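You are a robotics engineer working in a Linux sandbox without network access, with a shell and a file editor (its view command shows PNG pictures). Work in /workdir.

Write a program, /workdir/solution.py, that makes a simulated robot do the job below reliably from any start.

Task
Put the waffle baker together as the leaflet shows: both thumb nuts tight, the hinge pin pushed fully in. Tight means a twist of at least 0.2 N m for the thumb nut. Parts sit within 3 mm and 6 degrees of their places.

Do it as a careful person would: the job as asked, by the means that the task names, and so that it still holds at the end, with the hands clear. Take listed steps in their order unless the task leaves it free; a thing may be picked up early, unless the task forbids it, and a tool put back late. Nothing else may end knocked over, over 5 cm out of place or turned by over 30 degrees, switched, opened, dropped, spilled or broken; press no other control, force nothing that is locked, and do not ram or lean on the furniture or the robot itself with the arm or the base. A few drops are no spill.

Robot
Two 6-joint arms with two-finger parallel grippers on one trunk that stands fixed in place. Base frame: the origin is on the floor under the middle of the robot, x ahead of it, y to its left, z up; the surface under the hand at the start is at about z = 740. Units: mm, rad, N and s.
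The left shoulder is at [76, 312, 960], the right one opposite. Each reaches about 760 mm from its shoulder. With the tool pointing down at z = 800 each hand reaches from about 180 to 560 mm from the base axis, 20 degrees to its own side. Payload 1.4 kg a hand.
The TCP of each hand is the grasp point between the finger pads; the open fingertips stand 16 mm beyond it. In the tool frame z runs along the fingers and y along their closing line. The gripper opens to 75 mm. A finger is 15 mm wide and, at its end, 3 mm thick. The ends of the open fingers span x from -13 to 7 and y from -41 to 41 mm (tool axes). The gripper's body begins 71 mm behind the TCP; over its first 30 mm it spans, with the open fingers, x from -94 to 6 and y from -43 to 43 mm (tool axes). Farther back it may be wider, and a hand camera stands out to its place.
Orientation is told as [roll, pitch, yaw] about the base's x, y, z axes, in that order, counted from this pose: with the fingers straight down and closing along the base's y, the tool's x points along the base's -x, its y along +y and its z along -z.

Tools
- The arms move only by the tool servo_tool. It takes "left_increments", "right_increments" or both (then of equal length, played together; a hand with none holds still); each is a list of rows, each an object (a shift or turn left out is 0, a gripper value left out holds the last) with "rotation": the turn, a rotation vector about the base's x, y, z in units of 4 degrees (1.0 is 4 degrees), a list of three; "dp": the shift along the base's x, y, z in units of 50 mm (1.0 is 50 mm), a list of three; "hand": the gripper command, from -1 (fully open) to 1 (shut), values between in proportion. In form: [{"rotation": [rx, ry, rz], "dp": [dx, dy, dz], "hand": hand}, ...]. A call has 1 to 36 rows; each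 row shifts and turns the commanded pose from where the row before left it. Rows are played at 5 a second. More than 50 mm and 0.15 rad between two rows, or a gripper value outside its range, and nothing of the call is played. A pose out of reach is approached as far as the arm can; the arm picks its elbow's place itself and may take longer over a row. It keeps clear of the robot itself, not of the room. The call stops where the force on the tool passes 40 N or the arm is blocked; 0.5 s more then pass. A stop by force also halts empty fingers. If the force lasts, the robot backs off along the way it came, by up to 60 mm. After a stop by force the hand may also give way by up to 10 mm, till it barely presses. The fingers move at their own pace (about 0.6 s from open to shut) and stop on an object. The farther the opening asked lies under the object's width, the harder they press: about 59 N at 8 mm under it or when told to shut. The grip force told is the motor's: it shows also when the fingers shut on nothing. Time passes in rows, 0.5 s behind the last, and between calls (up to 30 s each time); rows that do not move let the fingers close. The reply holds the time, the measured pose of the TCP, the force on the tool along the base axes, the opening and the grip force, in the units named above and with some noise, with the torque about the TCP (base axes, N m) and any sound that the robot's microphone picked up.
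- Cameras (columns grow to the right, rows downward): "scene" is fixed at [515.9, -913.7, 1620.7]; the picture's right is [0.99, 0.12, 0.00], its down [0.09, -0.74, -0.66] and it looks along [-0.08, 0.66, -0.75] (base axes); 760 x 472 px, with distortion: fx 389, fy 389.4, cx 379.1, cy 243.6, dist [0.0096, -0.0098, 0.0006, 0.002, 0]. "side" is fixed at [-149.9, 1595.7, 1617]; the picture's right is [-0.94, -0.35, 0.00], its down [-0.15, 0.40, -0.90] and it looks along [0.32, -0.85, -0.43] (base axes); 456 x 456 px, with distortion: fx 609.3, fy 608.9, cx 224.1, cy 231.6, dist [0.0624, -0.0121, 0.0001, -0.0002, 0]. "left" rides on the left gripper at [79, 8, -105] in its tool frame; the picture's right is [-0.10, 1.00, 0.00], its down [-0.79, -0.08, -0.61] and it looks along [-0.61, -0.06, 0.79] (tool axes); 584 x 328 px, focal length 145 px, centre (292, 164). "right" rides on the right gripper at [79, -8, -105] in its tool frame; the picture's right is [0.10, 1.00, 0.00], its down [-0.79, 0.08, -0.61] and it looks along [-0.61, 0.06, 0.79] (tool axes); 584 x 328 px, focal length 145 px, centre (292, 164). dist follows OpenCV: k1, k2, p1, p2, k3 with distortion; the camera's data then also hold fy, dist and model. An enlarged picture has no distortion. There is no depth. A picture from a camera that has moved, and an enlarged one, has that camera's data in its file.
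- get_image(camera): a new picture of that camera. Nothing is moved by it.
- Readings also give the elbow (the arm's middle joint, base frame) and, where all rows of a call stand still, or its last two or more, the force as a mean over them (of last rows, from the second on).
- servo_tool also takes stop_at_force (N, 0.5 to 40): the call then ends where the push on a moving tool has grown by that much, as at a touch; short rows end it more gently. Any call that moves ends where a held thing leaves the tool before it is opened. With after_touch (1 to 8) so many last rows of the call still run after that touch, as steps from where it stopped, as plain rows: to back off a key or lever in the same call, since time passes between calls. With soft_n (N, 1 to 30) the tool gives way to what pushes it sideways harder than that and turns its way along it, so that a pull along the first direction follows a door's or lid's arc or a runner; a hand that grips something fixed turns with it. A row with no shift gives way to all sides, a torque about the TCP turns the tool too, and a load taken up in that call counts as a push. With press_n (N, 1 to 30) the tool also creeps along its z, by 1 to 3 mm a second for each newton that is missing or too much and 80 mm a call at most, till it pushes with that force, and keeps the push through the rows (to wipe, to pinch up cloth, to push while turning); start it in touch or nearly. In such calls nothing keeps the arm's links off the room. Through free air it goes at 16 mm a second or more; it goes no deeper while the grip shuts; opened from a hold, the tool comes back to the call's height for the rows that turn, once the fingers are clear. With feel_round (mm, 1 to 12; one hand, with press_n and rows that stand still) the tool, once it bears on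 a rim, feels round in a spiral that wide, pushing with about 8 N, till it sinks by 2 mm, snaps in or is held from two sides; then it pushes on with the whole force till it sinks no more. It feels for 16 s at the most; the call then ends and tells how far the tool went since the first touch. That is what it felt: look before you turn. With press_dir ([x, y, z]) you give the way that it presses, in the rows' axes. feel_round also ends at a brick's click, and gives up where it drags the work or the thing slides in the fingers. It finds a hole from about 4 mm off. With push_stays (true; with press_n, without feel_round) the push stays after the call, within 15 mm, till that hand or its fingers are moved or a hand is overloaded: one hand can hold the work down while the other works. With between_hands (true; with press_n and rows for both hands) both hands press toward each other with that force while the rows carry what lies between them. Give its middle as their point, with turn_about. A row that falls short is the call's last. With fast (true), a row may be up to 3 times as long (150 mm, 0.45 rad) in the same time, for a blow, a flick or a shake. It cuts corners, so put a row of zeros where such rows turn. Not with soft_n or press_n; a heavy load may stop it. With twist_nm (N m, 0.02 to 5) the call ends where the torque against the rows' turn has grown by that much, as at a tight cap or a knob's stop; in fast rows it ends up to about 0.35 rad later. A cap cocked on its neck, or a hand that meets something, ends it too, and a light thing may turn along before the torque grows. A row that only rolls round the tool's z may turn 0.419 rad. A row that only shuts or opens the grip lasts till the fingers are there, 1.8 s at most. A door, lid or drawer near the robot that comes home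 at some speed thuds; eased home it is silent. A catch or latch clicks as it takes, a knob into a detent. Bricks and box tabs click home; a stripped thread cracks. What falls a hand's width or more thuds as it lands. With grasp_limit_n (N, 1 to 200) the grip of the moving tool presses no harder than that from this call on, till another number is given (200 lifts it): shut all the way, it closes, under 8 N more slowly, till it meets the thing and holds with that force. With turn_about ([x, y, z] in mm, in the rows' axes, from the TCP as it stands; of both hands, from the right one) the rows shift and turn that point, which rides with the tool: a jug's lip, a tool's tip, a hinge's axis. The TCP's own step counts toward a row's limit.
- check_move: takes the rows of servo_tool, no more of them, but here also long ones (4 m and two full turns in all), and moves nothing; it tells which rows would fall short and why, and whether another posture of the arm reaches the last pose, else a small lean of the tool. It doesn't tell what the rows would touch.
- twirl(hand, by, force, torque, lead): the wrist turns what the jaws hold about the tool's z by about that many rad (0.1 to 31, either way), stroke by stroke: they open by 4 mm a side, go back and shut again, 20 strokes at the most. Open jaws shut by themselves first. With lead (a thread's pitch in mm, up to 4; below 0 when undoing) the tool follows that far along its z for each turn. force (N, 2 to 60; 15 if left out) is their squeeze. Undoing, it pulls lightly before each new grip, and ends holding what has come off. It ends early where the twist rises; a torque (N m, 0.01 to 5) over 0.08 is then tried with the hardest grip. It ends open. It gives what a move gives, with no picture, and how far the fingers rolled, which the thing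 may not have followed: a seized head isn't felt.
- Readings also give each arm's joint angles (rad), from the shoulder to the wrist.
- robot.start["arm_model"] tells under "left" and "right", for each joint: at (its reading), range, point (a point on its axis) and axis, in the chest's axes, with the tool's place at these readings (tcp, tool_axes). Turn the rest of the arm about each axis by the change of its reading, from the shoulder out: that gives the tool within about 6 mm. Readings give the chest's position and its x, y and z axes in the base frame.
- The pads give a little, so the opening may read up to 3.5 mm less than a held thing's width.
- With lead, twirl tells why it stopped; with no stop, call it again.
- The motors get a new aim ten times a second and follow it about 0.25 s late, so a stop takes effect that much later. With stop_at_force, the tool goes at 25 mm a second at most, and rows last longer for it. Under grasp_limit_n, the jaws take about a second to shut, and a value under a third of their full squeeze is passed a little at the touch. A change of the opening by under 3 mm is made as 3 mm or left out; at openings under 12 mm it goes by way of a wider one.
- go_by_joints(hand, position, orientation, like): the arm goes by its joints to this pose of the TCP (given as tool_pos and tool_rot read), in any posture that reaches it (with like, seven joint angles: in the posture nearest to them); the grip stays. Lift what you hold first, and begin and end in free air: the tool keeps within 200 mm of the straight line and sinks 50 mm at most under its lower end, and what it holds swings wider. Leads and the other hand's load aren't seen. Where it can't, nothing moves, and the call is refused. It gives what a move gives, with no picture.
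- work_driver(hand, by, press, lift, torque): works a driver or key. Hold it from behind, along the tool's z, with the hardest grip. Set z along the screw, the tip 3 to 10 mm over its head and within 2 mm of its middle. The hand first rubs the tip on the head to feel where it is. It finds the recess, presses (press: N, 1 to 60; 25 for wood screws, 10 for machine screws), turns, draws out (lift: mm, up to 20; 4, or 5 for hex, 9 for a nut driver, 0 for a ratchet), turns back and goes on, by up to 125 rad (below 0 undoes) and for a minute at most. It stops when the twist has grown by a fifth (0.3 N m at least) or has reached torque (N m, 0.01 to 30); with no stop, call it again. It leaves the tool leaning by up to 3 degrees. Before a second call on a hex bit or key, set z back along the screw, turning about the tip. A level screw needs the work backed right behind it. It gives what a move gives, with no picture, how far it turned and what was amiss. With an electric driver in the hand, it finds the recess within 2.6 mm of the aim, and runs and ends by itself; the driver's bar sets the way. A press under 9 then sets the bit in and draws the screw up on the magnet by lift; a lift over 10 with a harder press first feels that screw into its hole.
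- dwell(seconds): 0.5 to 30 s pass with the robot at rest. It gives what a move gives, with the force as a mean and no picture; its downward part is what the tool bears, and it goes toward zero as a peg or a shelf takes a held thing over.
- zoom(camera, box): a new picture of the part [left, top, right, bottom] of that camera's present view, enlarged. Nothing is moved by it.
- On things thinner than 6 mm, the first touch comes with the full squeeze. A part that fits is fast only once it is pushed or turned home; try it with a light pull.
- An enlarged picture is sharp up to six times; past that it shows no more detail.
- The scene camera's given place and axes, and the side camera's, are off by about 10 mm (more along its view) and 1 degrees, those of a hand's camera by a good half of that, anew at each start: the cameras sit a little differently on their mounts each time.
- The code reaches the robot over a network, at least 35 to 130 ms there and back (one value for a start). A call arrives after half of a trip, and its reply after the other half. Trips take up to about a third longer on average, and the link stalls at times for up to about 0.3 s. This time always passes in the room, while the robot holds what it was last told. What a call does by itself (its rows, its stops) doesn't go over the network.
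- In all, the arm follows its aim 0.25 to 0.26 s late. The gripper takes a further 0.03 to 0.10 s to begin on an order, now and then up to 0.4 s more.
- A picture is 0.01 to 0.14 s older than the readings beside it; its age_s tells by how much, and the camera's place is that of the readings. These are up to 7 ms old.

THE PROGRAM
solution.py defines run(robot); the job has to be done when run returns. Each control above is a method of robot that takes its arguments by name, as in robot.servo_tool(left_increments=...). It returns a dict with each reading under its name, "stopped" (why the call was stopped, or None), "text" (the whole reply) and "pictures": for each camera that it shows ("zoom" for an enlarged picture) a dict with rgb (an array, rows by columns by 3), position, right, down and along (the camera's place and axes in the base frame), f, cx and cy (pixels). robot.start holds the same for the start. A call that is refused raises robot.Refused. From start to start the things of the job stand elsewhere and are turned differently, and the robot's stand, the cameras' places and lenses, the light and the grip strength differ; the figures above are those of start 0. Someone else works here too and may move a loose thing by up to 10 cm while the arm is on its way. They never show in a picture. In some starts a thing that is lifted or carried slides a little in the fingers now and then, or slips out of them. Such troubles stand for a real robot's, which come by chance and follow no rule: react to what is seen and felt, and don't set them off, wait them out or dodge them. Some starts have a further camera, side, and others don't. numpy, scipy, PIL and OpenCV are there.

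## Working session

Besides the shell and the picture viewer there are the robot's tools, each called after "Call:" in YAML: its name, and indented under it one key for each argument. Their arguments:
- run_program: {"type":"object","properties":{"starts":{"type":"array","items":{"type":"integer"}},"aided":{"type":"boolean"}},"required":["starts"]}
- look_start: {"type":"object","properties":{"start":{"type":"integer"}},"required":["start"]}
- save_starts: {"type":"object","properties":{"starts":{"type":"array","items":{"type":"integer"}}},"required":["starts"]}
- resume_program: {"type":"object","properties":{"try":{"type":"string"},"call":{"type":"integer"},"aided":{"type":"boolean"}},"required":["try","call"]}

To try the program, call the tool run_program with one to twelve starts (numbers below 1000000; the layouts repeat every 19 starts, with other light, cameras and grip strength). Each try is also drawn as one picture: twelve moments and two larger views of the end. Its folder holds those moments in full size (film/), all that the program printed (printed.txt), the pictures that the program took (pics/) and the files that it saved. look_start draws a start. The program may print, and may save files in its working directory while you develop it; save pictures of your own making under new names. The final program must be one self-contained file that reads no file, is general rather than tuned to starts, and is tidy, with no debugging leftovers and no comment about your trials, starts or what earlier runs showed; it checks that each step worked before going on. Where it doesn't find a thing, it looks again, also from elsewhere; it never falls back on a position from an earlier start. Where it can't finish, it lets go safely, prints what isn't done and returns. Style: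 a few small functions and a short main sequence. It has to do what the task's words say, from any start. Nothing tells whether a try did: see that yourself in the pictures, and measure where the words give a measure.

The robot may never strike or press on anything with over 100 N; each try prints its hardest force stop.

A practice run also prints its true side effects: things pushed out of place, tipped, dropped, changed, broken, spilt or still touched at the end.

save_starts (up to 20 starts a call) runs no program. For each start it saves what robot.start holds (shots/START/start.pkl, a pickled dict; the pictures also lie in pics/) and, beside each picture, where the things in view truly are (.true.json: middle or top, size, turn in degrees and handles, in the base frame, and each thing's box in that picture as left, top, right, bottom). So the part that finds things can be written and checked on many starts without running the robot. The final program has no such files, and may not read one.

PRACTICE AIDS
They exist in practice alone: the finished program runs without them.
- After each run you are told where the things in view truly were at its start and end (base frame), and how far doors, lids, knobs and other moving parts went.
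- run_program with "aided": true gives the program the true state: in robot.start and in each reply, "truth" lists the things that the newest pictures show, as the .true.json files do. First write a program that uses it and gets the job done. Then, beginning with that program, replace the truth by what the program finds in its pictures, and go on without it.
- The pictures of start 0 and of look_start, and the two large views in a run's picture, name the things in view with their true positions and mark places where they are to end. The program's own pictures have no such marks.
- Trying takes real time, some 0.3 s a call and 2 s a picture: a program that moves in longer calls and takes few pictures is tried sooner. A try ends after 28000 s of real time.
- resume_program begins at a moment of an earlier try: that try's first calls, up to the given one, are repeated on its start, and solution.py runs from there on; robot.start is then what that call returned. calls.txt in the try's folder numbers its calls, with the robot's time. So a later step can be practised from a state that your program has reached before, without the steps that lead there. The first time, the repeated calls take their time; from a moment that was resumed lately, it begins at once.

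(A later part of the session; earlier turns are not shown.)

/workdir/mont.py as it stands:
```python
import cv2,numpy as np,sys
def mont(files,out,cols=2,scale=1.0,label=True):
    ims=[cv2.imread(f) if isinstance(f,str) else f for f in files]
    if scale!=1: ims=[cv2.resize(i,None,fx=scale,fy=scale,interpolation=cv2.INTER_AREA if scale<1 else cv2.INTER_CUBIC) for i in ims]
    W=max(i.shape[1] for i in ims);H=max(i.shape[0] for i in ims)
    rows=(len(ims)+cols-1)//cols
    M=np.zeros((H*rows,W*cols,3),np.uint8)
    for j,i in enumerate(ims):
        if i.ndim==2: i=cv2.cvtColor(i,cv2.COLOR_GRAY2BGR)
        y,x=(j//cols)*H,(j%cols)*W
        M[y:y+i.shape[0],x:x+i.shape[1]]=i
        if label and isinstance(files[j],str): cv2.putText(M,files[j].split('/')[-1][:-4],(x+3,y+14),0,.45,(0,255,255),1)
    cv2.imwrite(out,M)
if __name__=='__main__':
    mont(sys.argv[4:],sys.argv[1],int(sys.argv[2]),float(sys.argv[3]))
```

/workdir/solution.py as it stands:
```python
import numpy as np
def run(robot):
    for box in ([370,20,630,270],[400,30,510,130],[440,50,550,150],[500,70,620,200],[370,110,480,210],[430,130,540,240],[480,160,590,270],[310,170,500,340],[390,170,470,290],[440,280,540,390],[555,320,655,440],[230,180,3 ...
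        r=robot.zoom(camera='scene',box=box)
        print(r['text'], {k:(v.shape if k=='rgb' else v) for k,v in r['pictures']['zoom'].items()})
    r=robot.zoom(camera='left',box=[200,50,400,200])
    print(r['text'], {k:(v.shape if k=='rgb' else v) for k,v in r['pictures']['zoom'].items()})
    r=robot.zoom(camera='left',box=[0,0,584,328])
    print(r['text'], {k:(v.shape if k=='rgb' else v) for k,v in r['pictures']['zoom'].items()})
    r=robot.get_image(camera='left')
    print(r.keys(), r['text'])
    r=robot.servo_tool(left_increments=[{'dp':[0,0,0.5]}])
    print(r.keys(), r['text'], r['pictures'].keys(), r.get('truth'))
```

View /workdir/v/a.png

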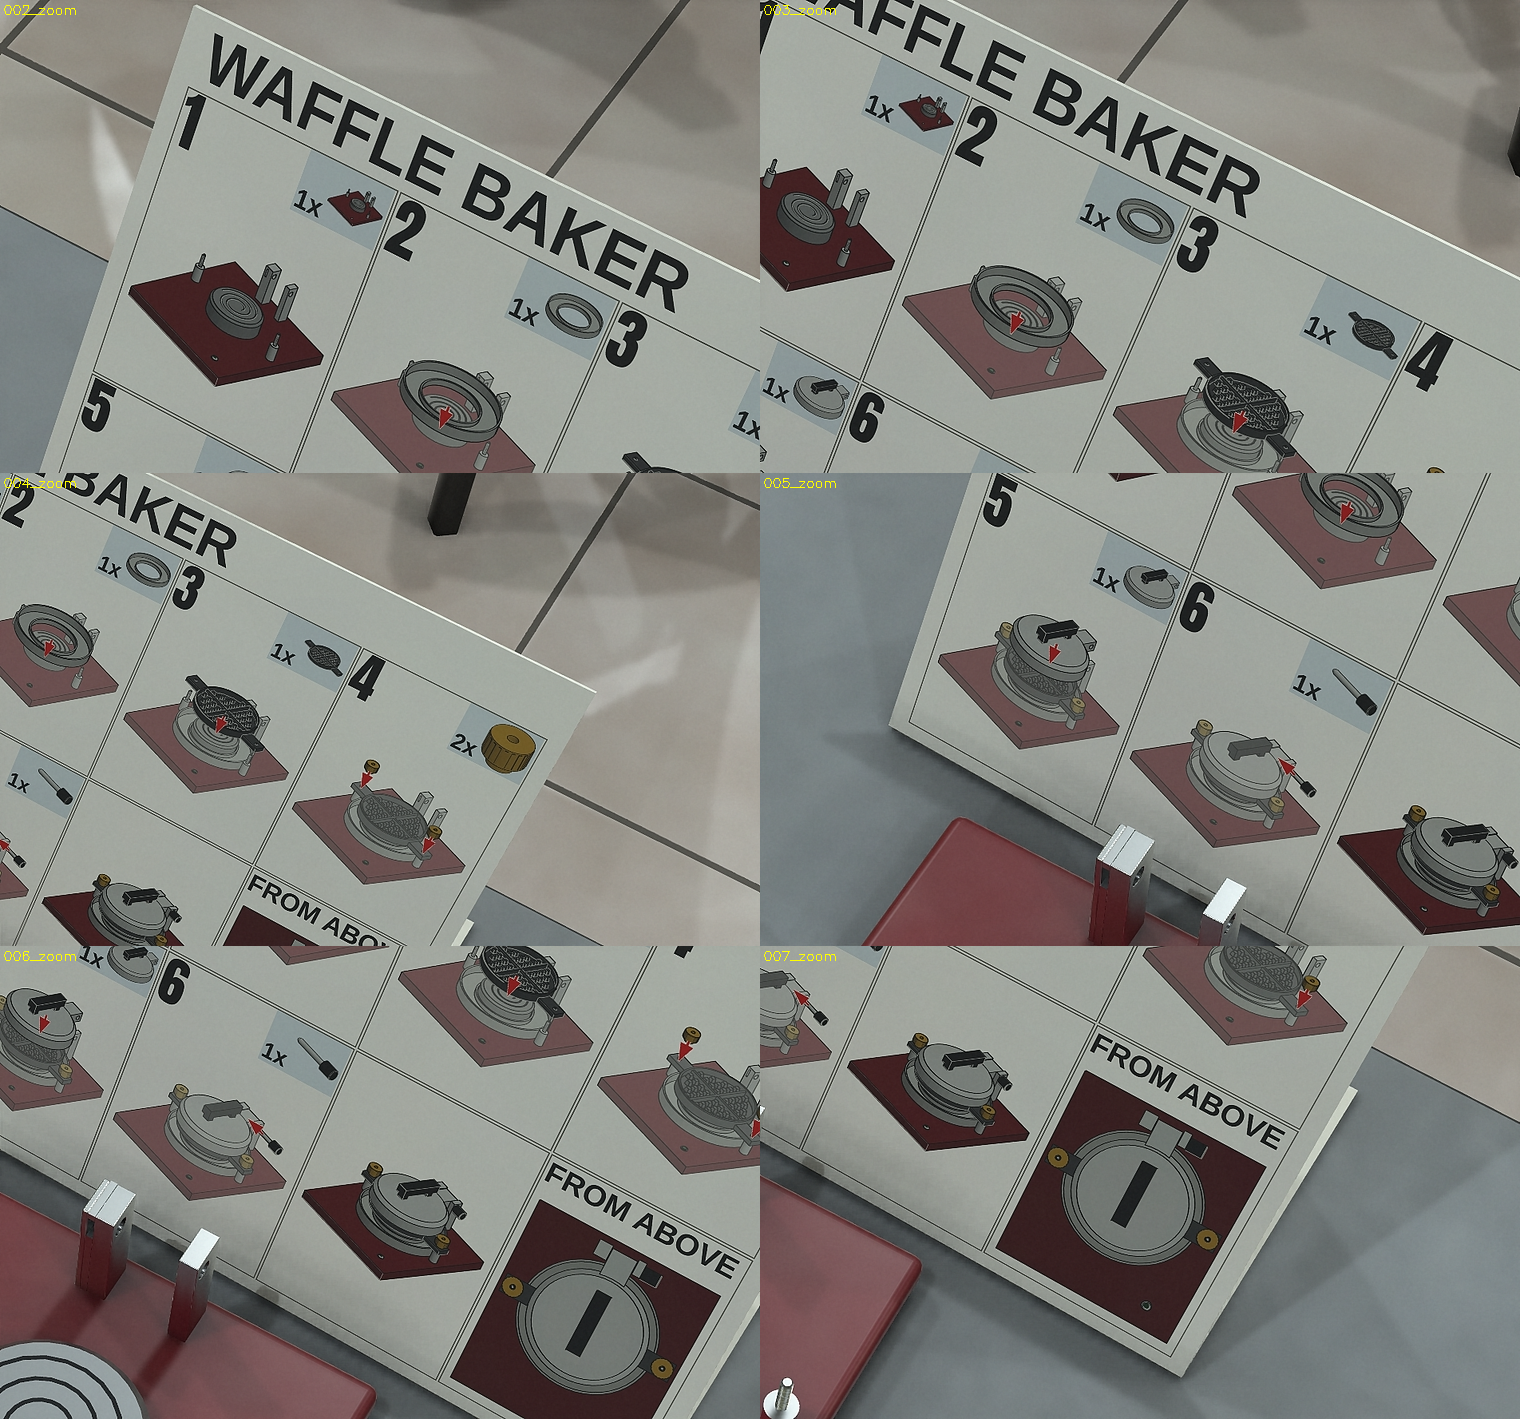

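View /workdir/v/b.png

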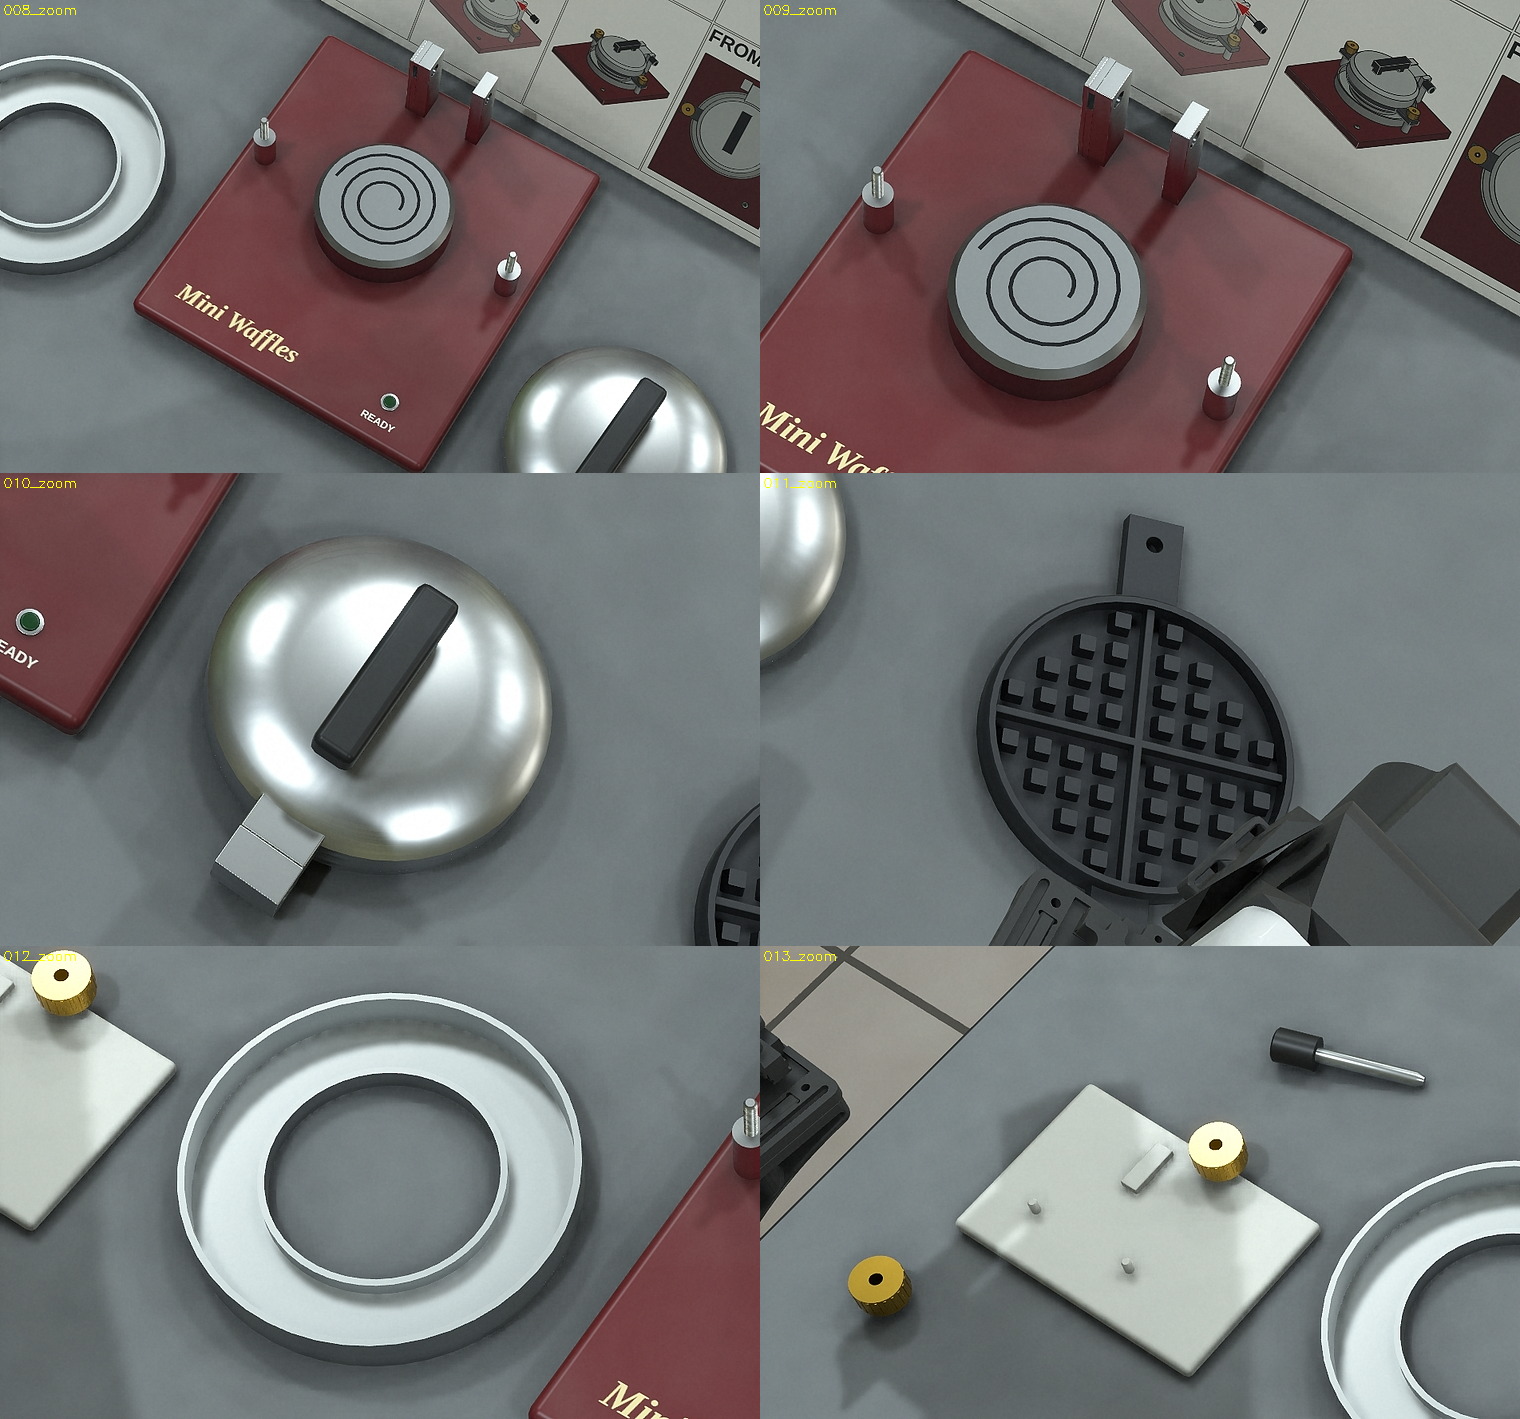

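```bash
cd /workdir; cat > kin0.py <<'E'
import pickle,numpy as np
from scipy.spatial.transform import Rotation as Ro
np.set_printoptions(precision=2,suppress=True,linewidth=150)
for s in (0,5):
  st=pickle.load(open(f'shots/{s}/start.pkl','rb'))
  for h in ('left','right'):
    m=st['arm_model'][h]
    P=np.array(m['point']);A=np.array(m['axis']);at=np.array(m['at']);tcp=np.array(m['tcp']);R=np.array(m['tool_axes']).T
    q=np.array([0,0,0,np.pi/2,np.pi/2,np.pi/2,0])
    P=P.copy();A=A.copy()
    for i in range(7):
        if i==2: continue
        r=Ro.from_rotvec(A[i]*(q[i]-at[i])).as_matrix()
        P[i+1:]=(P[i+1:]-P[i])@r.T+P[i];A[i+1:]=A[i+1:]@r.T;tcp=r@(tcp-P[i])+P[i];R=r@R
    print(h);print(np.c_[P,A]);print(tcp,R.T.ravel())
E
python3 kin0.py
```

```text
left
[[ 60.   300.   -40.9    0.     0.    -1.  ]
 [ 80.01 299.96   0.     0.     1.     0.  ]
 [ 80.01 299.96   0.     0.     0.     0.  ]
 [ 80.01 299.95 263.96   0.     1.    -0.  ]
 [325.01 299.94 323.98   0.     1.    -0.  ]
 [364.49 299.98 249.98   1.    -0.    -0.  ]
 [325.   299.93 214.68   0.    -0.     1.  ]]
[281.   299.98  83.68] [-1.  0.  0.  0.  1.  0. -0.  0. -1.]
right
[[  60.   -300.    -40.9     0.      0.      1.  ]
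 [  80.04 -299.99   -0.     -0.      1.      0.  ]
 [  80.04 -299.99   -0.      0.      0.      0.  ]
 [  80.02 -300.    264.02   -0.      1.     -0.  ]
 [ 325.05 -299.99  324.04   -0.      1.     -0.  ]
 [ 364.49 -300.03  250.07   -1.     -0.     -0.  ]
 [ 325.02 -299.95  214.74    0.      0.     -1.  ]]
[ 281.04 -300.     83.76] [-1.  0. -0.  0.  1.  0.  0.  0. -1.]
left
[[ 60.   300.   -40.9    0.     0.    -1.  ]
 [ 79.97 299.96   0.     0.     1.     0.  ]
 [ 79.97 299.96   0.     0.     0.     0.  ]
 [ 79.98 299.98 263.97   0.     1.     0.  ]
 [325.04 299.95 323.98   0.     1.     0.  ]
 [364.54 300.04 250.02   1.    -0.    -0.  ]
 [325.03 299.94 214.68   0.     0.     1.  ]]
[280.94 300.    83.7 ] [-1.  0.  0.  0.  1. -0. -0. -0. -1.]
right
[[  60.   -300.    -40.9     0.      0.      1.  ]
 [  79.99 -299.92   -0.     -0.      1.      0.  ]
 [  79.99 -299.92   -0.      0.      0.      0.  ]
 [  80.   -299.94  264.03   -0.      1.      0.  ]
 [ 325.01 -299.95  324.06   -0.      1.      0.  ]
 [ 364.5  -299.97  250.06   -1.     -0.     -0.  ]
 [ 325.01 -299.98  214.76    0.      0.     -1.  ]]
[ 281.01 -299.96   83.69] [-1.  0. -0.  0.  1.  0.  0.  0. -1.]
```

Call:
look_start:
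  start: 15

```text
clock: 0.0
left_tool_pos: [271.9, 449.7, 966.7]
left_tool_rot: [0.008, -0.002, 0.002]
left_wrist_force: [0.7, 0.7, 0.3]
left_torque: [0.03, -0.02, 0.02]
left_width: 75.0
left_grasp_force: 0.0
left_joint angles: [-0.525, 0.089, 0.0, 1.784, 1.264, 1.578, -0.524]
left_elbow: [98.2, 322.1, 1223.2]
right_tool_pos: [249.4, -474.2, 967.1]
right_tool_rot: [-0.009, 0.002, -0.003]
right_wrist_force: [0.9, -0.7, -0.4]
right_torque: [-0.02, -0.03, -0.01]
right_width: 75.0
right_grasp_force: 0.1
right_joint angles: [-0.637, 0.072, 0.0, 1.803, 1.264, 1.58, -0.632]
right_elbow: [91.1, -323.2, 1223.1]
chest position: [0.1, -0.1, 960.0]
chest axes: [[1.0, 0.0, 0.0], [0.0, 1.0, 0.0], [0.0, 0.0, 1.0]]
pictures: runs/003_start15/pics/000_scene.png, runs/003_start15/pics/000_right.png, runs/003_start15/pics/000_left.png, runs/003_start15/pics/000_side.png
```

View /workdir/runs/003_start15/pics/000_scene.png

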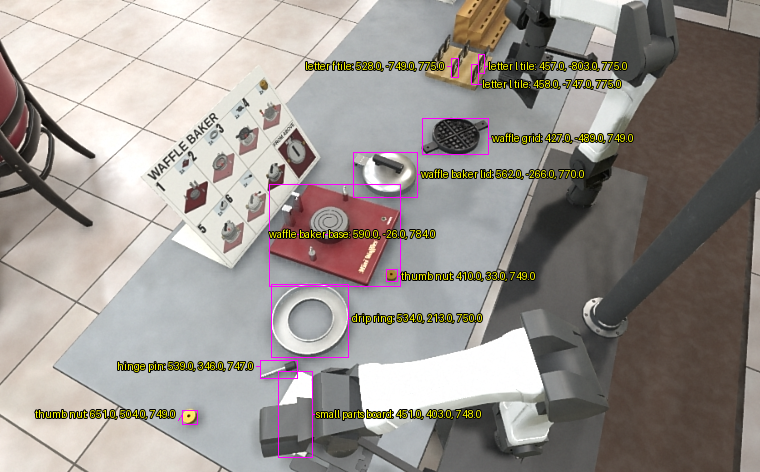

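View /workdir/runs/002_start1/pics/015_zoom.png

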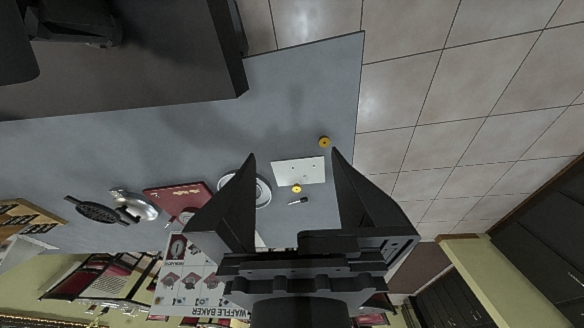

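```bash
cd /workdir; mkdir -p dev; cat > dev/lib0.py <<'E'
import numpy as np, pickle, time
from scipy.spatial.transform import Rotation as Ro
np.set_printoptions(precision=2,suppress=True,linewidth=170)
DOWN=np.diag([-1.,1.,-1.])
def rv(v): return Ro.from_rotvec(v).as_matrix()
def logR(R): return Ro.from_matrix(R).as_rotvec()
def Rz(d): return rv([0,0,np.radians(d)])
def Ry(d): return rv([0,np.radians(d),0])
def Rx(d): return rv([np.radians(d),0,0])
class Arm:
    def __init__(s,robot,side):
        s.robot=robot;s.side=side;s.take(robot.start);s.sh=np.array([60,300. if side=='left' else -300.])
    def take(s,r):
        s.r=r
        if s.side+'_tool_pos' in r:
            s.p=np.array(r[s.side+'_tool_pos'],float);s.R=Ro.from_euler('xyz',r[s.side+'_tool_rot']).as_matrix()@DOWN
            s.f=np.array(r[s.side+'_wrist_force']);s.q=np.array(r[s.side+'_joint angles']);s.w=r[s.side+'_width'];s.t=np.array(r[s.side+'_torque'])
        return r
    def rows(s,rows,**kw):
        return s.take(s.robot.servo_tool(**{s.side+'_increments':rows},**kw))
    def step(s,dp=(0,0,0),dr=(0,0,0),hand=None,mm=30,rad=.12,still=0,n=1,**kw):
        dp=np.array(dp,float);dr=np.array(dr,float)
        n=int(max(n,np.ceil(np.linalg.norm(dp)/mm),np.ceil(np.linalg.norm(dr)/rad)))
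        row={'dp':(dp/n/50).tolist(),'rotation':(np.degrees(dr)/n/4).tolist()}
        if hand is not None: row['hand']=hand
        rows=[row]*n+[{}]*still
        for i in range(0,len(rows),36):
            r=s.rows(rows[i:i+36],**kw)
            if r['stopped']: print('STOP',r['stopped']);break
        return r
    def go(s,p,R=None,it=1,**kw):
        R=s.R if R is None else R
        for i in range(it): r=s.step(np.array(p)-s.p,logR(R@s.R.T),**kw)
        return r
    def lean(s,p,lean,roll=0):
        az=np.degrees(np.arctan2(*(np.array(p[:2])-s.sh)[::-1]))
        return Rz(az)@Ry(-lean)@Rz(roll)@DOWN
    def show(s,tag=''):
        print(tag,s.side,s.p,np.degrees(Ro.from_matrix(s.R@DOWN).as_euler('xyz')),'f',s.f,'t',s.t,'w',s.w,'q',s.q,'t',s.r.get('clock'))
def project(pic,P):
    d=np.atleast_2d(P)-pic['position']
    z=d@pic['along']
    return np.c_[d@pic['right']/z*pic['f']+pic['cx'],d@pic['down']/z*pic['f']+pic['cy']]
def thing(r,name):
    return [t for t in r['truth'] if t['name']==name]
def zoom_at(robot,cam,pic,P,half):
    u,v=project(pic,P)[0]
    return robot.zoom(camera=cam,box=[u-half*584/328,v-half,u+half*584/328,v+half])['pictures']['zoom']
E
cat > dev/t1.py <<'E'
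def run(robot):
    L=Arm(robot,'left');R=Arm(robot,'right')
    L.show()
    for i in range(3): L.step();L.show('zero')
    p=[420,230,930]
    L.go(p,L.lean(p,10));L.show('go');L.step();L.show()
    L.go(p,L.lean(p,10));L.show('go')
    L.go(p,L.lean(p,10));L.show('go')
    for ax in range(3):
        for sg in (1,-1):
            p0=L.p.copy()
            for i in range(8):
                d=np.zeros(3);d[ax]=sg*1.5
                L.step(d);print(ax,sg,i,L.p-p0,L.f,np.degrees(Ro.from_matrix(L.R@DOWN).as_euler('xyz')))
    b=np.array(thing(robot.start,'waffle baker base')[0]['centre'])
    print(b)
    # push test on the heater from behind
    p=b+[70,0,110]
    L.go(p,L.lean(p,30),hand=1,it=2);L.show('above')
    pic=robot.get_image(camera='left')['pictures']['left']
    zoom_at(robot,'left',pic,b,70)
    p=b+[72,0,0]
    L.go(p,L.lean(p,30),mm=10,stop_at_force=10);L.show('down')
    pic=robot.get_image(camera='left')['pictures']['left']
    for i in range(8):
        r=L.step([-8,0,0],mm=4);L.show('pull');
        print(thing(robot.get_image(camera='scene'),'waffle baker base'))
        if r['stopped']: break
    L.step([10,0,100])
E
cat dev/lib0.py dev/t1.py > solution.py
```

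```text
(no output)
```

Call:
run_program:
  starts: [2]
  aided: true

```text
start 2: the program crashed; ended at 48 s after 59 calls; force stops 0; side effects: none; picture: runs/004_start2/film.png
truly, at the start (base frame, mm): waffle baker base middle [501.0, 76.0, 784.0], turned -89.0 degrees; drip ring middle [471.0, 313.0, 750.0], turned -89.0 degrees; waffle grid middle [666.0, -379.0, 749.0], turned 93.0 degrees; waffle baker lid middle [547.0, -153.0, 770.0], turned -93.0 degrees; hinge pin middle [430.0, 504.0, 755.0], turned -82.0 degrees; thumb nut middle [199.0, 314.0, 749.0], turned -15.0 degrees; thumb nut middle [593.0, 228.0, 749.0], turned -3.0 degrees; small parts board middle [449.0, 503.0, 748.0], turned -98.0 degrees
truly, at the end (base frame, mm): waffle baker base middle [501.0, 76.0, 784.0], turned -89.0 degrees; drip ring middle [471.0, 313.0, 750.0], turned -89.0 degrees; waffle grid middle [666.0, -379.0, 749.0], turned 93.0 degrees; waffle baker lid middle [547.0, -153.0, 770.0], turned -93.0 degrees; hinge pin middle [430.0, 504.0, 755.0], turned -82.0 degrees; thumb nut middle [199.0, 314.0, 749.0], turned -15.0 degrees; thumb nut middle [593.0, 228.0, 749.0], turned -3.0 degrees; waffle baker leaflet middle [785.0, 66.0, 873.0], turned -88.0 degrees
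 0.29 -10.08 -11.17]
1 -1 1 [ 0.4 -2.   0.6] [0.  0.6 0.1] [  0.29 -10.08 -11.29]
1 -1 2 [ 1.  -3.1  0.7] [-2.   0.3  0.1] [  0.17 -10.08 -11.4 ]
1 -1 3 [ 1.  -4.9  0.8] [-2.1  0.8  0.2] [  0.17 -10.2  -11.4 ]
1 -1 4 [ 0.  -6.7  0.5] [ 1.3 -0.6  0.7] [  0.17 -10.08 -11.4 ]
1 -1 5 [ 0.  -8.7  1.2] [-1.4  0.   0.1] [  0.11 -10.08 -11.4 ]
1 -1 6 [  0.3 -10.    1.2] [-2.7  1.  -0.9] [  0.11 -10.08 -11.4 ]
1 -1 7 [  0.  -11.4   1.3] [-3.7  1.  -1.2] [  0.11 -10.08 -11.4 ]
2 1 0 [ 1.1 -0.1  1.2] [-2.1  1.2 -1.3] [  0.11 -10.31 -11.4 ]
2 1 1 [ 0.9 -0.6  2.2] [-1.4  1.  -0.7] [  0.11 -10.14 -11.4 ]
2 1 2 [ 0.3 -1.   3.6] [-0.6  0.7  0. ] [  0.11 -10.14 -11.4 ]
2 1 3 [ 0.9 -0.7  5.5] [-1.8  0.2 -0.6] [  0.   -10.14 -11.4 ]
2 1 4 [ 0.1 -1.1  7. ] [ 4.7 -0.9  1.1] [  0.   -10.08 -11.4 ]
2 1 5 [-0.1 -1.5  7. ] [ 1.6  0.3 -0.8] [  0.   -10.08 -11.4 ]
2 1 6 [ 0.  -1.3  8.2] [-1.4  0.7 -0.9] [  0.   -10.08 -11.4 ]
2 1 7 [ 0.7 -0.8  9.6] [-0.9  0.2 -2.2] [  0.   -10.08 -11.29]
2 -1 0 [-0.4 -0.4 -0.2] [ 5.2 -0.7  1.4] [  0.   -10.08 -11.29]
2 -1 1 [-0.9  0.3 -2.6] [ 1.8 -0.8  0.8] [  0.    -9.97 -11.29]
2 -1 2 [-0.9  0.1 -3.4] [ 3.7 -0.8  1.2] [  0.   -10.08 -11.29]
2 -1 3 [-1.  -0.1 -5.1] [-4.4  1.5 -0.9] [  0.    -9.91 -11.29]
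2 -1 4 [-0.7 -0.4 -5.4] [0.1 0.1 0.6] [  0.    -9.97 -11.29]
2 -1 5 [-1.1  0.2 -7.1] [ 0.4 -0.3  0.5] [  0.    -9.97 -11.29]
2 -1 6 [-1.3  0.  -8.1] [-4.3  0.8 -1. ] [  0.    -9.97 -11.29]
2 -1 7 [ -1.1   0.3 -10.1] [-0.9  0.4  1.1] [  0.   -10.08 -11.29]
[501.  76. 784.]
above left [572.8  75.8 895.5] [  0.17 -30.08 -23.89] f [-5.9  1.8 -1.7] t [-0.01 -0.03  0.06] w 0.0 q [ 0.41  0.89  0.    0.93  0.8   1.57 -0.  ] t 48.0
Traceback (most recent call last):
  File "solution.py", line 69, in run
    zoom_at(robot,'left',pic,b,70)
    ~~~~~~~^^^^^^^^^^^^^^^^^^^^^^^
  File "solution.py", line 48, in zoom_at
    return robot.zoom(camera=cam,box=[u-half*584/328,v-half,u+half*584/328,v+half])['pictures']['zoom']
           ~~~~~~~~~~^^^^^^^^^^^^^^^^^^^^^^^^^^^^^^^^^^^^^^^^^^^^^^^^^^^^^^^^^^^^^^
Refused: -67.70728063881543 is not a number from 0 to 328
```

```bash
cd /workdir; head -42 runs/004_start2/printed.txt; ls runs/004_start2/pics
```

```text
 left [323.2 227.7 967.7] [ 0.    0.   -0.11] f [-0.9  0.2  0.6] t [0.03 0.01 0.01] w 74.9 q [0.23 0.17 0.   1.7  1.28 1.57 0.23] t 0.0
zero left [323.3 227.7 967.7] [ 0.    0.   -0.11] f [ 0.4 -0.3  1.5] t [-0.02  0.   -0.02] w 74.9 q [0.23 0.17 0.   1.7  1.28 1.57 0.23] t 0.8
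zero left [323.3 227.7 967.7] [ 0.    0.   -0.11] f [-0.5 -0.7  0.6] t [-0.04 -0.01 -0.02] w 74.9 q [0.23 0.17 0.   1.7  1.28 1.57 0.23] t 1.6
zero left [323.3 227.7 967.7] [ 0.    0.   -0.11] f [-0.2  0.9 -0.1] t [-0.03  0.02 -0.01] w 74.9 q [0.23 0.17 0.   1.7  1.28 1.57 0.23] t 2.4
go left [420.5 229.7 929.3] [  0.17  -9.8  -10.89] f [-5.7  0.3 -1.2] t [-0.02  0.03  0.04] w 74.9 q [0.19 0.39 0.   1.55 1.03 1.57 0.  ] t 3.8
 left [420.6 229.7 929.3] [  0.17  -9.8  -10.89] f [-3.1 -0.1 -0.8] t [ 0.02 -0.02  0.03] w 74.9 q [0.19 0.39 0.   1.55 1.03 1.57 0.01] t 4.6
go left [420.4 230.4 930.4] [  0.11 -10.08 -11.06] f [-5.3  0.2 -2. ] t [ 0.04 -0.05  0.08] w 74.9 q [ 0.19  0.38  0.    1.55  1.03  1.57 -0.  ] t 5.5
go left [420.3 230.  930.6] [  0.11 -10.08 -11.17] f [ 1.8 -0.4  0.6] t [0.04 0.01 0.02] w 74.9 q [ 0.19  0.38  0.    1.55  1.03  1.57 -0.  ] t 6.3
0 1 0 [ 0.9 -0.2  0.2] [-3.9  0.3 -0.9] [  0.11 -10.2  -11.17]
0 1 1 [2.  0.6 0.4] [-2.9  0.3  0. ] [  0.11 -10.2  -11.06]
0 1 2 [ 3.7  0.4 -0.3] [-2.9  1.  -2.1] [  0.11 -10.2  -11.06]
0 1 3 [5.2 0.6 0. ] [-3.2  0.8 -1.1] [  0.11 -10.26 -11.06]
0 1 4 [6.6 0.1 0.3] [-2.2  0.3 -1.2] [  0.11 -10.26 -11.06]
0 1 5 [ 8.6  0.3 -0.5] [-3.5  0.2 -1.8] [  0.11 -10.26 -11.06]
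0 1 6 [ 9.7 -0.3 -0.1] [-3.2  1.3 -1.1] [  0.11 -10.2  -11.12]
0 1 7 [10.5  0.1 -0.1] [-3.3  0.6 -1. ] [  0.06 -10.31 -11.12]
0 -1 0 [-1.4  0.3 -1.2] [ 1.5 -0.7  1.3] [  0.11 -10.08 -11.12]
0 -1 1 [-2.3  0.4 -1. ] [ 6.2 -1.5  0. ] [  0.23  -9.97 -11.12]
0 -1 2 [-4.3  0.6 -0.6] [ 5.  -0.2  0.3] [  0.23  -9.97 -11.23]
0 -1 3 [-6.7  0.7 -0.8] [ 6.  -0.7  0.3] [  0.23  -9.97 -11.23]
0 -1 4 [-8.1  0.9 -0.5] [ 4.1 -0.7  0.2] [  0.23  -9.97 -11.29]
0 -1 5 [-9.1  0.7 -1.3] [ 1.8 -0.3  0.6] [  0.11  -9.91 -11.29]
0 -1 6 [-9.9  0.6  0.1] [5.1 0.3 1.5] [  0.23 -10.08 -11.29]
0 -1 7 [-11.7  -0.1  -0.2] [ 2.7 -0.6 -0.7] [  0.11  -9.91 -11.4 ]
1 1 0 [-0.2  2.   0.2] [ 2.3 -1.2  1. ] [  0.11 -10.03 -11.23]
1 1 1 [0.1 2.8 0.1] [1.6 0.  1.2] [  0.11 -10.03 -11.12]
1 1 2 [0.7 3.9 0.5] [-1.6 -0.4 -0.3] [  0.23 -10.08 -11.12]
1 1 3 [0.4 6.2 0.2] [-1.1  0.2 -0.6] [  0.23 -10.03 -11.12]
1 1 4 [0.6 7.  0.4] [ 2.5 -1.5  1.3] [  0.23 -10.03 -11.12]
1 1 5 [-0.2  9.2 -0.1] [ 1.2 -0.5  0.3] [  0.29  -9.91 -11.12]
1 1 6 [ 0.1 11.2 -0.8] [ 1.2 -0.4 -0.5] [  0.23  -9.91 -11.12]
1 1 7 [-0.4 12.1 -0.2] [ 2.6 -0.8  1.2] [  0.23 -10.03 -11.12]
1 -1 0 [ 0.9 -1.2  0.6] [-1.4  0.4 -1. ] [  0.29 -10.08 -11.17]
1 -1 1 [ 0.4 -2.   0.6] [0.  0.6 0.1] [  0.29 -10.08 -11.29]
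1 -1 2 [ 1.  -3.1  0.7] [-2.   0.3  0.1] [  0.17 -10.08 -11.4 ]
1 -1 3 [ 1.  -4.9  0.8] [-2.1  0.8  0.2] [  0.17 -10.2  -11.4 ]
1 -1 4 [ 0.  -6.7  0.5] [ 1.3 -0.6  0.7] [  0.17 -10.08 -11.4 ]
1 -1 5 [ 0.  -8.7  1.2] [-1.4  0.   0.1] [  0.11 -10.08 -11.4 ]
1 -1 6 [  0.3 -10.    1.2] [-2.7  1.  -0.9] [  0.11 -10.08 -11.4 ]
1 -1 7 [  0.  -11.4   1.3] [-3.7  1.  -1.2] [  0.11 -10.08 -11.4 ]
2 1 0 [ 1.1 -0.1  1.2] [-2.1  1.2 -1.3] [  0.11 -10.31 -11.4 ]
2 1 1 [ 0.9 -0.6  2.2] [-1.4  1.  -0.7] [  0.11 -10.14 -11.4 ]
000_left.json
000_left.png
000_right.json
000_right.png
000_scene.json
000_scene.png
000_side.json
000_side.png
066_left.json
066_left.png
```

View /workdir/runs/004_start2/film.png

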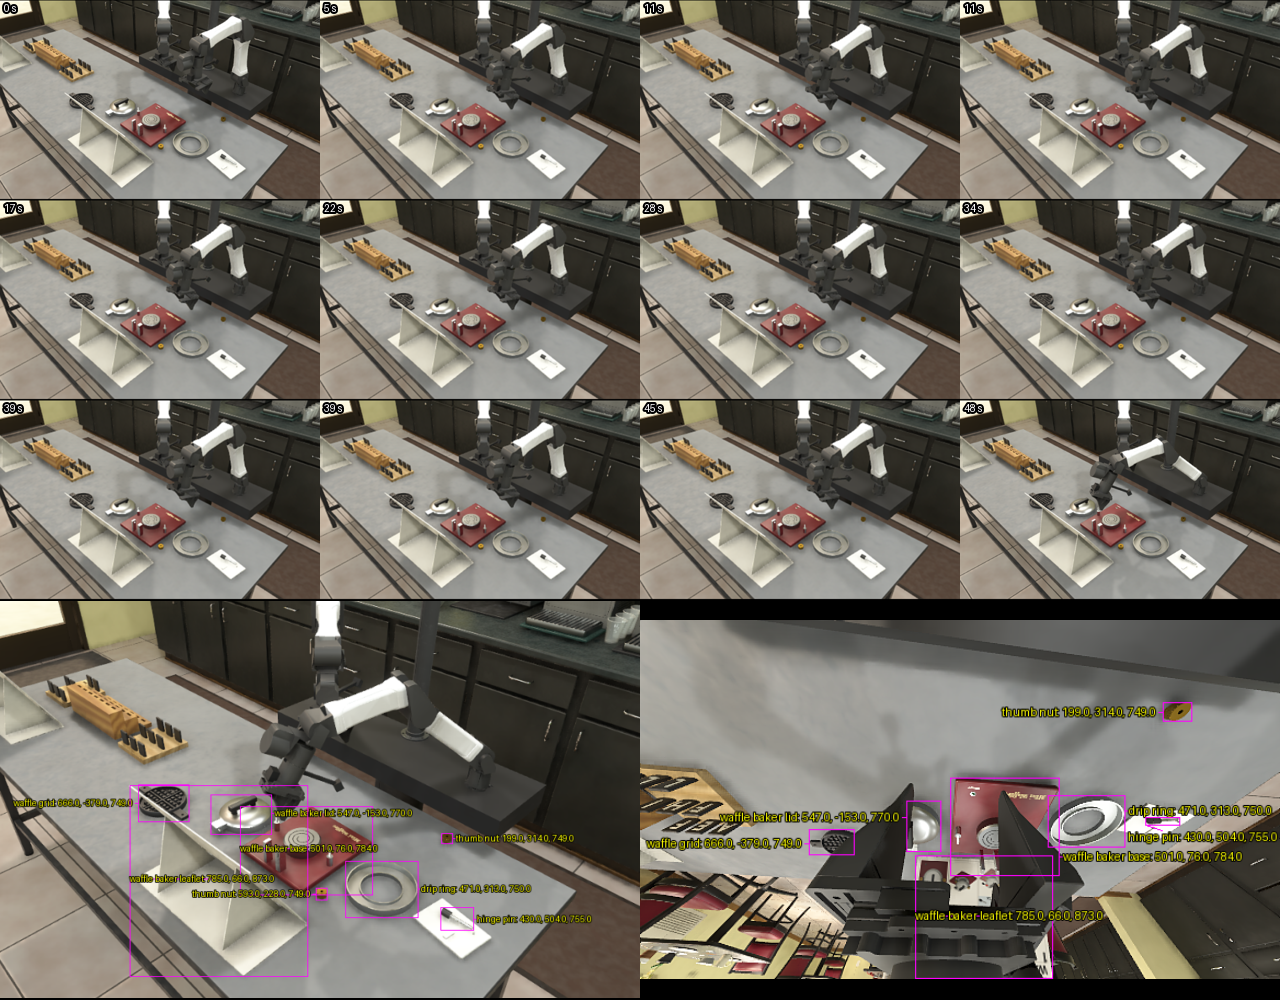

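```bash
cd /workdir; python3 - <<'E'
s=open('dev/lib0.py').read()
s=s[:s.index('def zoom_at')]+'''def zoom_at(robot,cam,pic,P,half):
    H,W=pic['rgb'].shape[:2]
    u,v=project(pic,P)[0]
    half=min(half,H/2);hw=half*W/H
    u=np.clip(u,hw,W-hw);v=np.clip(v,half,H-half)
    return robot.zoom(camera=cam,box=[max(0,u-hw),max(0,v-half),min(W,u+hw),min(H,v+half)])['pictures']['zoom']
'''
open('dev/lib0.py','w').write(s)
E
cat > dev/t1.py <<'E'
def run(robot):
    L=Arm(robot,'left');R=Arm(robot,'right')
    b=np.array(thing(robot.start,'waffle baker base')[0]['centre'])
    print(b)
    for off,lean in (([-60,60,110],0),([-30,0,100],15),([20,60,100],20),([70,0,110],30)):
        p=b+off
        L.go(p,L.lean(p,lean),it=2);L.show('above')
        pic=robot.get_image(camera='left')['pictures']['left']
        zoom_at(robot,'left',pic,b,90)
        zoom_at(robot,'left',pic,b+[110,0,20],35)
    L.step(hand=1,still=3)
    p=b+[72,0,0]
    L.go(p,L.lean(p,30),mm=10,stop_at_force=10);L.show('down')
    pic=robot.get_image(camera='left')['pictures']['left']
    for i in range(8):
        r=L.step([-8,0,0],mm=4);L.show('pull');
        print(thing(robot.get_image(camera='scene'),'waffle baker base'))
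        if r['stopped']: break
    L.step([10,0,100])
E
cat dev/lib0.py dev/t1.py > solution.py
```

```text
(no output)
```

Call:
run_program:
  starts: [2]
  aided: true

```text
start 2: the program ran to its end; ended at 27 s after 40 calls; force stops 0; side effects: none; picture: runs/005_start2/film.png
truly, at the start (base frame, mm): waffle baker base middle [501.0, 76.0, 784.0], turned -89.0 degrees; drip ring middle [471.0, 313.0, 750.0], turned -89.0 degrees; waffle grid middle [666.0, -379.0, 749.0], turned 93.0 degrees; waffle baker lid middle [547.0, -153.0, 770.0], turned -93.0 degrees; hinge pin middle [430.0, 504.0, 755.0], turned -82.0 degrees; thumb nut middle [199.0, 314.0, 749.0], turned -15.0 degrees; thumb nut middle [593.0, 228.0, 749.0], turned -3.0 degrees; small parts board middle [449.0, 503.0, 748.0], turned -98.0 degrees
truly, at the end (base frame, mm): waffle baker base middle [501.0, 76.0, 784.0], turned -89.0 degrees; drip ring middle [471.0, 313.0, 750.0], turned -89.0 degrees; waffle grid middle [666.0, -379.0, 749.0], turned 93.0 degrees; waffle baker lid middle [547.0, -153.0, 770.0], turned -93.0 degrees; hinge pin middle [430.0, 504.0, 755.0], turned -82.0 degrees; thumb nut middle [199.0, 314.0, 749.0], turned -15.0 degrees; thumb nut middle [593.0, 228.0, 749.0], turned -3.0 degrees; waffle baker leaflet middle [785.0, 66.0, 873.0], turned -88.0 degrees; small parts board middle [449.0, 503.0, 748.0], turned -98.0 degrees
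eft [576.5  75.8 786.5] [  0.17 -30.88 -23.49] f [ 0.2 -0.8  1. ] t [ 0.   -0.03  0.04] w 0.0 q [0.41 0.99 0.   1.18 0.43 1.58 0.  ] t 16.8
pull left [575.8  74.1 786.4] [  0.11 -32.6  -23.49] f [-1.1  0.  -0.4] t [ 0.05 -0.04 -0.01] w 0.0 q [0.41 0.97 0.   1.23 0.37 1.57 0.  ] t 18.0
[{'name': 'waffle baker base', 'centre': [501.0, 76.0, 784.0], 'size': [236.0, 268.0, 89.0], 'yaw': -89.0, 'tilt': 0, 'foot_top_z': [740.0, 829.0]}]
pull left [573.1  73.1 790.3] [  0.52 -33.98 -23.72] f [ 8.5 -2.7 -0.9] t [-0.04  0.06 -0.05] w 0.0 q [0.42 0.94 0.   1.29 0.32 1.58 0.01] t 19.1
[{'name': 'waffle baker base', 'centre': [501.0, 76.0, 784.0], 'size': [236.0, 268.0, 89.0], 'yaw': -89.0, 'tilt': 0, 'foot_top_z': [740.0, 829.0]}]
pull left [570.5  73.2 791.9] [  0.97 -34.95 -23.84] f [ 4.6  0.5 -1. ] t [-0.03  0.02 -0.05] w 0.0 q [0.42 0.91 0.   1.34 0.28 1.59 0.01] t 20.2
[{'name': 'waffle baker base', 'centre': [501.0, 76.0, 784.0], 'size': [236.0, 268.0, 89.0], 'yaw': -89.0, 'tilt': 0, 'foot_top_z': [740.0, 829.0]}]
pull left [567.3  73.  794.4] [  1.49 -35.98 -23.78] f [10.1 -1.6 -1.3] t [-0.05  0.   -0.09] w 0.0 q [0.43 0.89 0.   1.39 0.24 1.61 0.01] t 21.4
[{'name': 'waffle baker base', 'centre': [501.0, 76.0, 784.0], 'size': [236.0, 268.0, 89.0], 'yaw': -89.0, 'tilt': 0, 'foot_top_z': [740.0, 829.0]}]
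pull left [563.5  72.6 797.3] [  2.01 -37.18 -23.78] f [ 9.9 -1.9 -0.6] t [ 0.   -0.06 -0.02] w 0.0 q [0.44 0.86 0.   1.44 0.2  1.62 0.02] t 22.5
[{'name': 'waffle baker base', 'centre': [501.0, 76.0, 784.0], 'size': [236.0, 268.0, 89.0], 'yaw': -89.0, 'tilt': 0, 'foot_top_z': [740.0, 829.0]}]
pull left [559.   71.3 801.7] [  2.12 -38.39 -23.89] f [11.5 -1.6  0.7] t [-0.03 -0.2  -0.03] w 0.0 q [0.44 0.82 0.   1.49 0.16 1.62 0.02] t 23.6
[{'name': 'waffle baker base', 'centre': [501.0, 76.0, 784.0], 'size': [236.0, 268.0, 89.0], 'yaw': -89.0, 'tilt': 0, 'foot_top_z': [740.0, 829.0]}]
pull left [554.7  70.1 804.5] [  2.12 -39.19 -23.89] f [ 8.7 -1.4  3.2] t [ 0.03 -0.19 -0.01] w 0.0 q [0.45 0.8  0.   1.53 0.13 1.63 0.03] t 24.7
[{'name': 'waffle baker base', 'centre': [501.0, 76.0, 784.0], 'size': [236.0, 268.0, 89.0], 'yaw': -89.0, 'tilt': 0, 'foot_top_z': [740.0, 829.0]}]
pull left [545.6  68.2 805.1] [  1.6  -39.08 -23.61] f [ 5.6 -0.2  6.2] t [-0.02 -0.12 -0.01] w 0.0 q [0.46 0.77 0.   1.58 0.11 1.63 0.04] t 25.9
[{'name': 'waffle baker base', 'centre': [501.0, 76.0, 784.0], 'size': [236.0, 268.0, 89.0], 'yaw': -89.0, 'tilt': 0, 'foot_top_z': [740.0, 829.0]}]
```

```bash
cd /workdir; ls runs/005_start2/pics/*.png | tr '\n' ' '; P=runs/005_start2/pics; python3 mont.py v/a.png 3 1 $(ls $P/*.png | grep -v 000_ | grep -v scene | head -13)
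```

```text
runs/005_start2/pics/000_left.png runs/005_start2/pics/000_right.png runs/005_start2/pics/000_scene.png runs/005_start2/pics/000_side.png runs/005_start2/pics/003_left.png runs/005_start2/pics/004_zoom.png runs/005_start2/pics/005_zoom.png runs/005_start2/pics/009_left.png runs/005_start2/pics/010_zoom.png runs/005_start2/pics/011_zoom.png runs/005_start2/pics/014_left.png runs/005_start2/pics/015_zoom.png runs/005_start2/pics/016_zoom.png runs/005_start2/pics/019_left.png runs/005_start2/pics/020_zoom.png runs/005_start2/pics/021_zoom.png runs/005_start2/pics/025_left.png runs/005_start2/pics/028_scene.png runs/005_start2/pics/030_scene.png runs/005_start2/pics/032_scene.png runs/005_start2/pics/034_scene.png runs/005_start2/pics/036_scene.png runs/005_start2/pics/038_scene.png runs/005_start2/pics/040_scene.png runs/005_start2/pics/042_scene.png 
```

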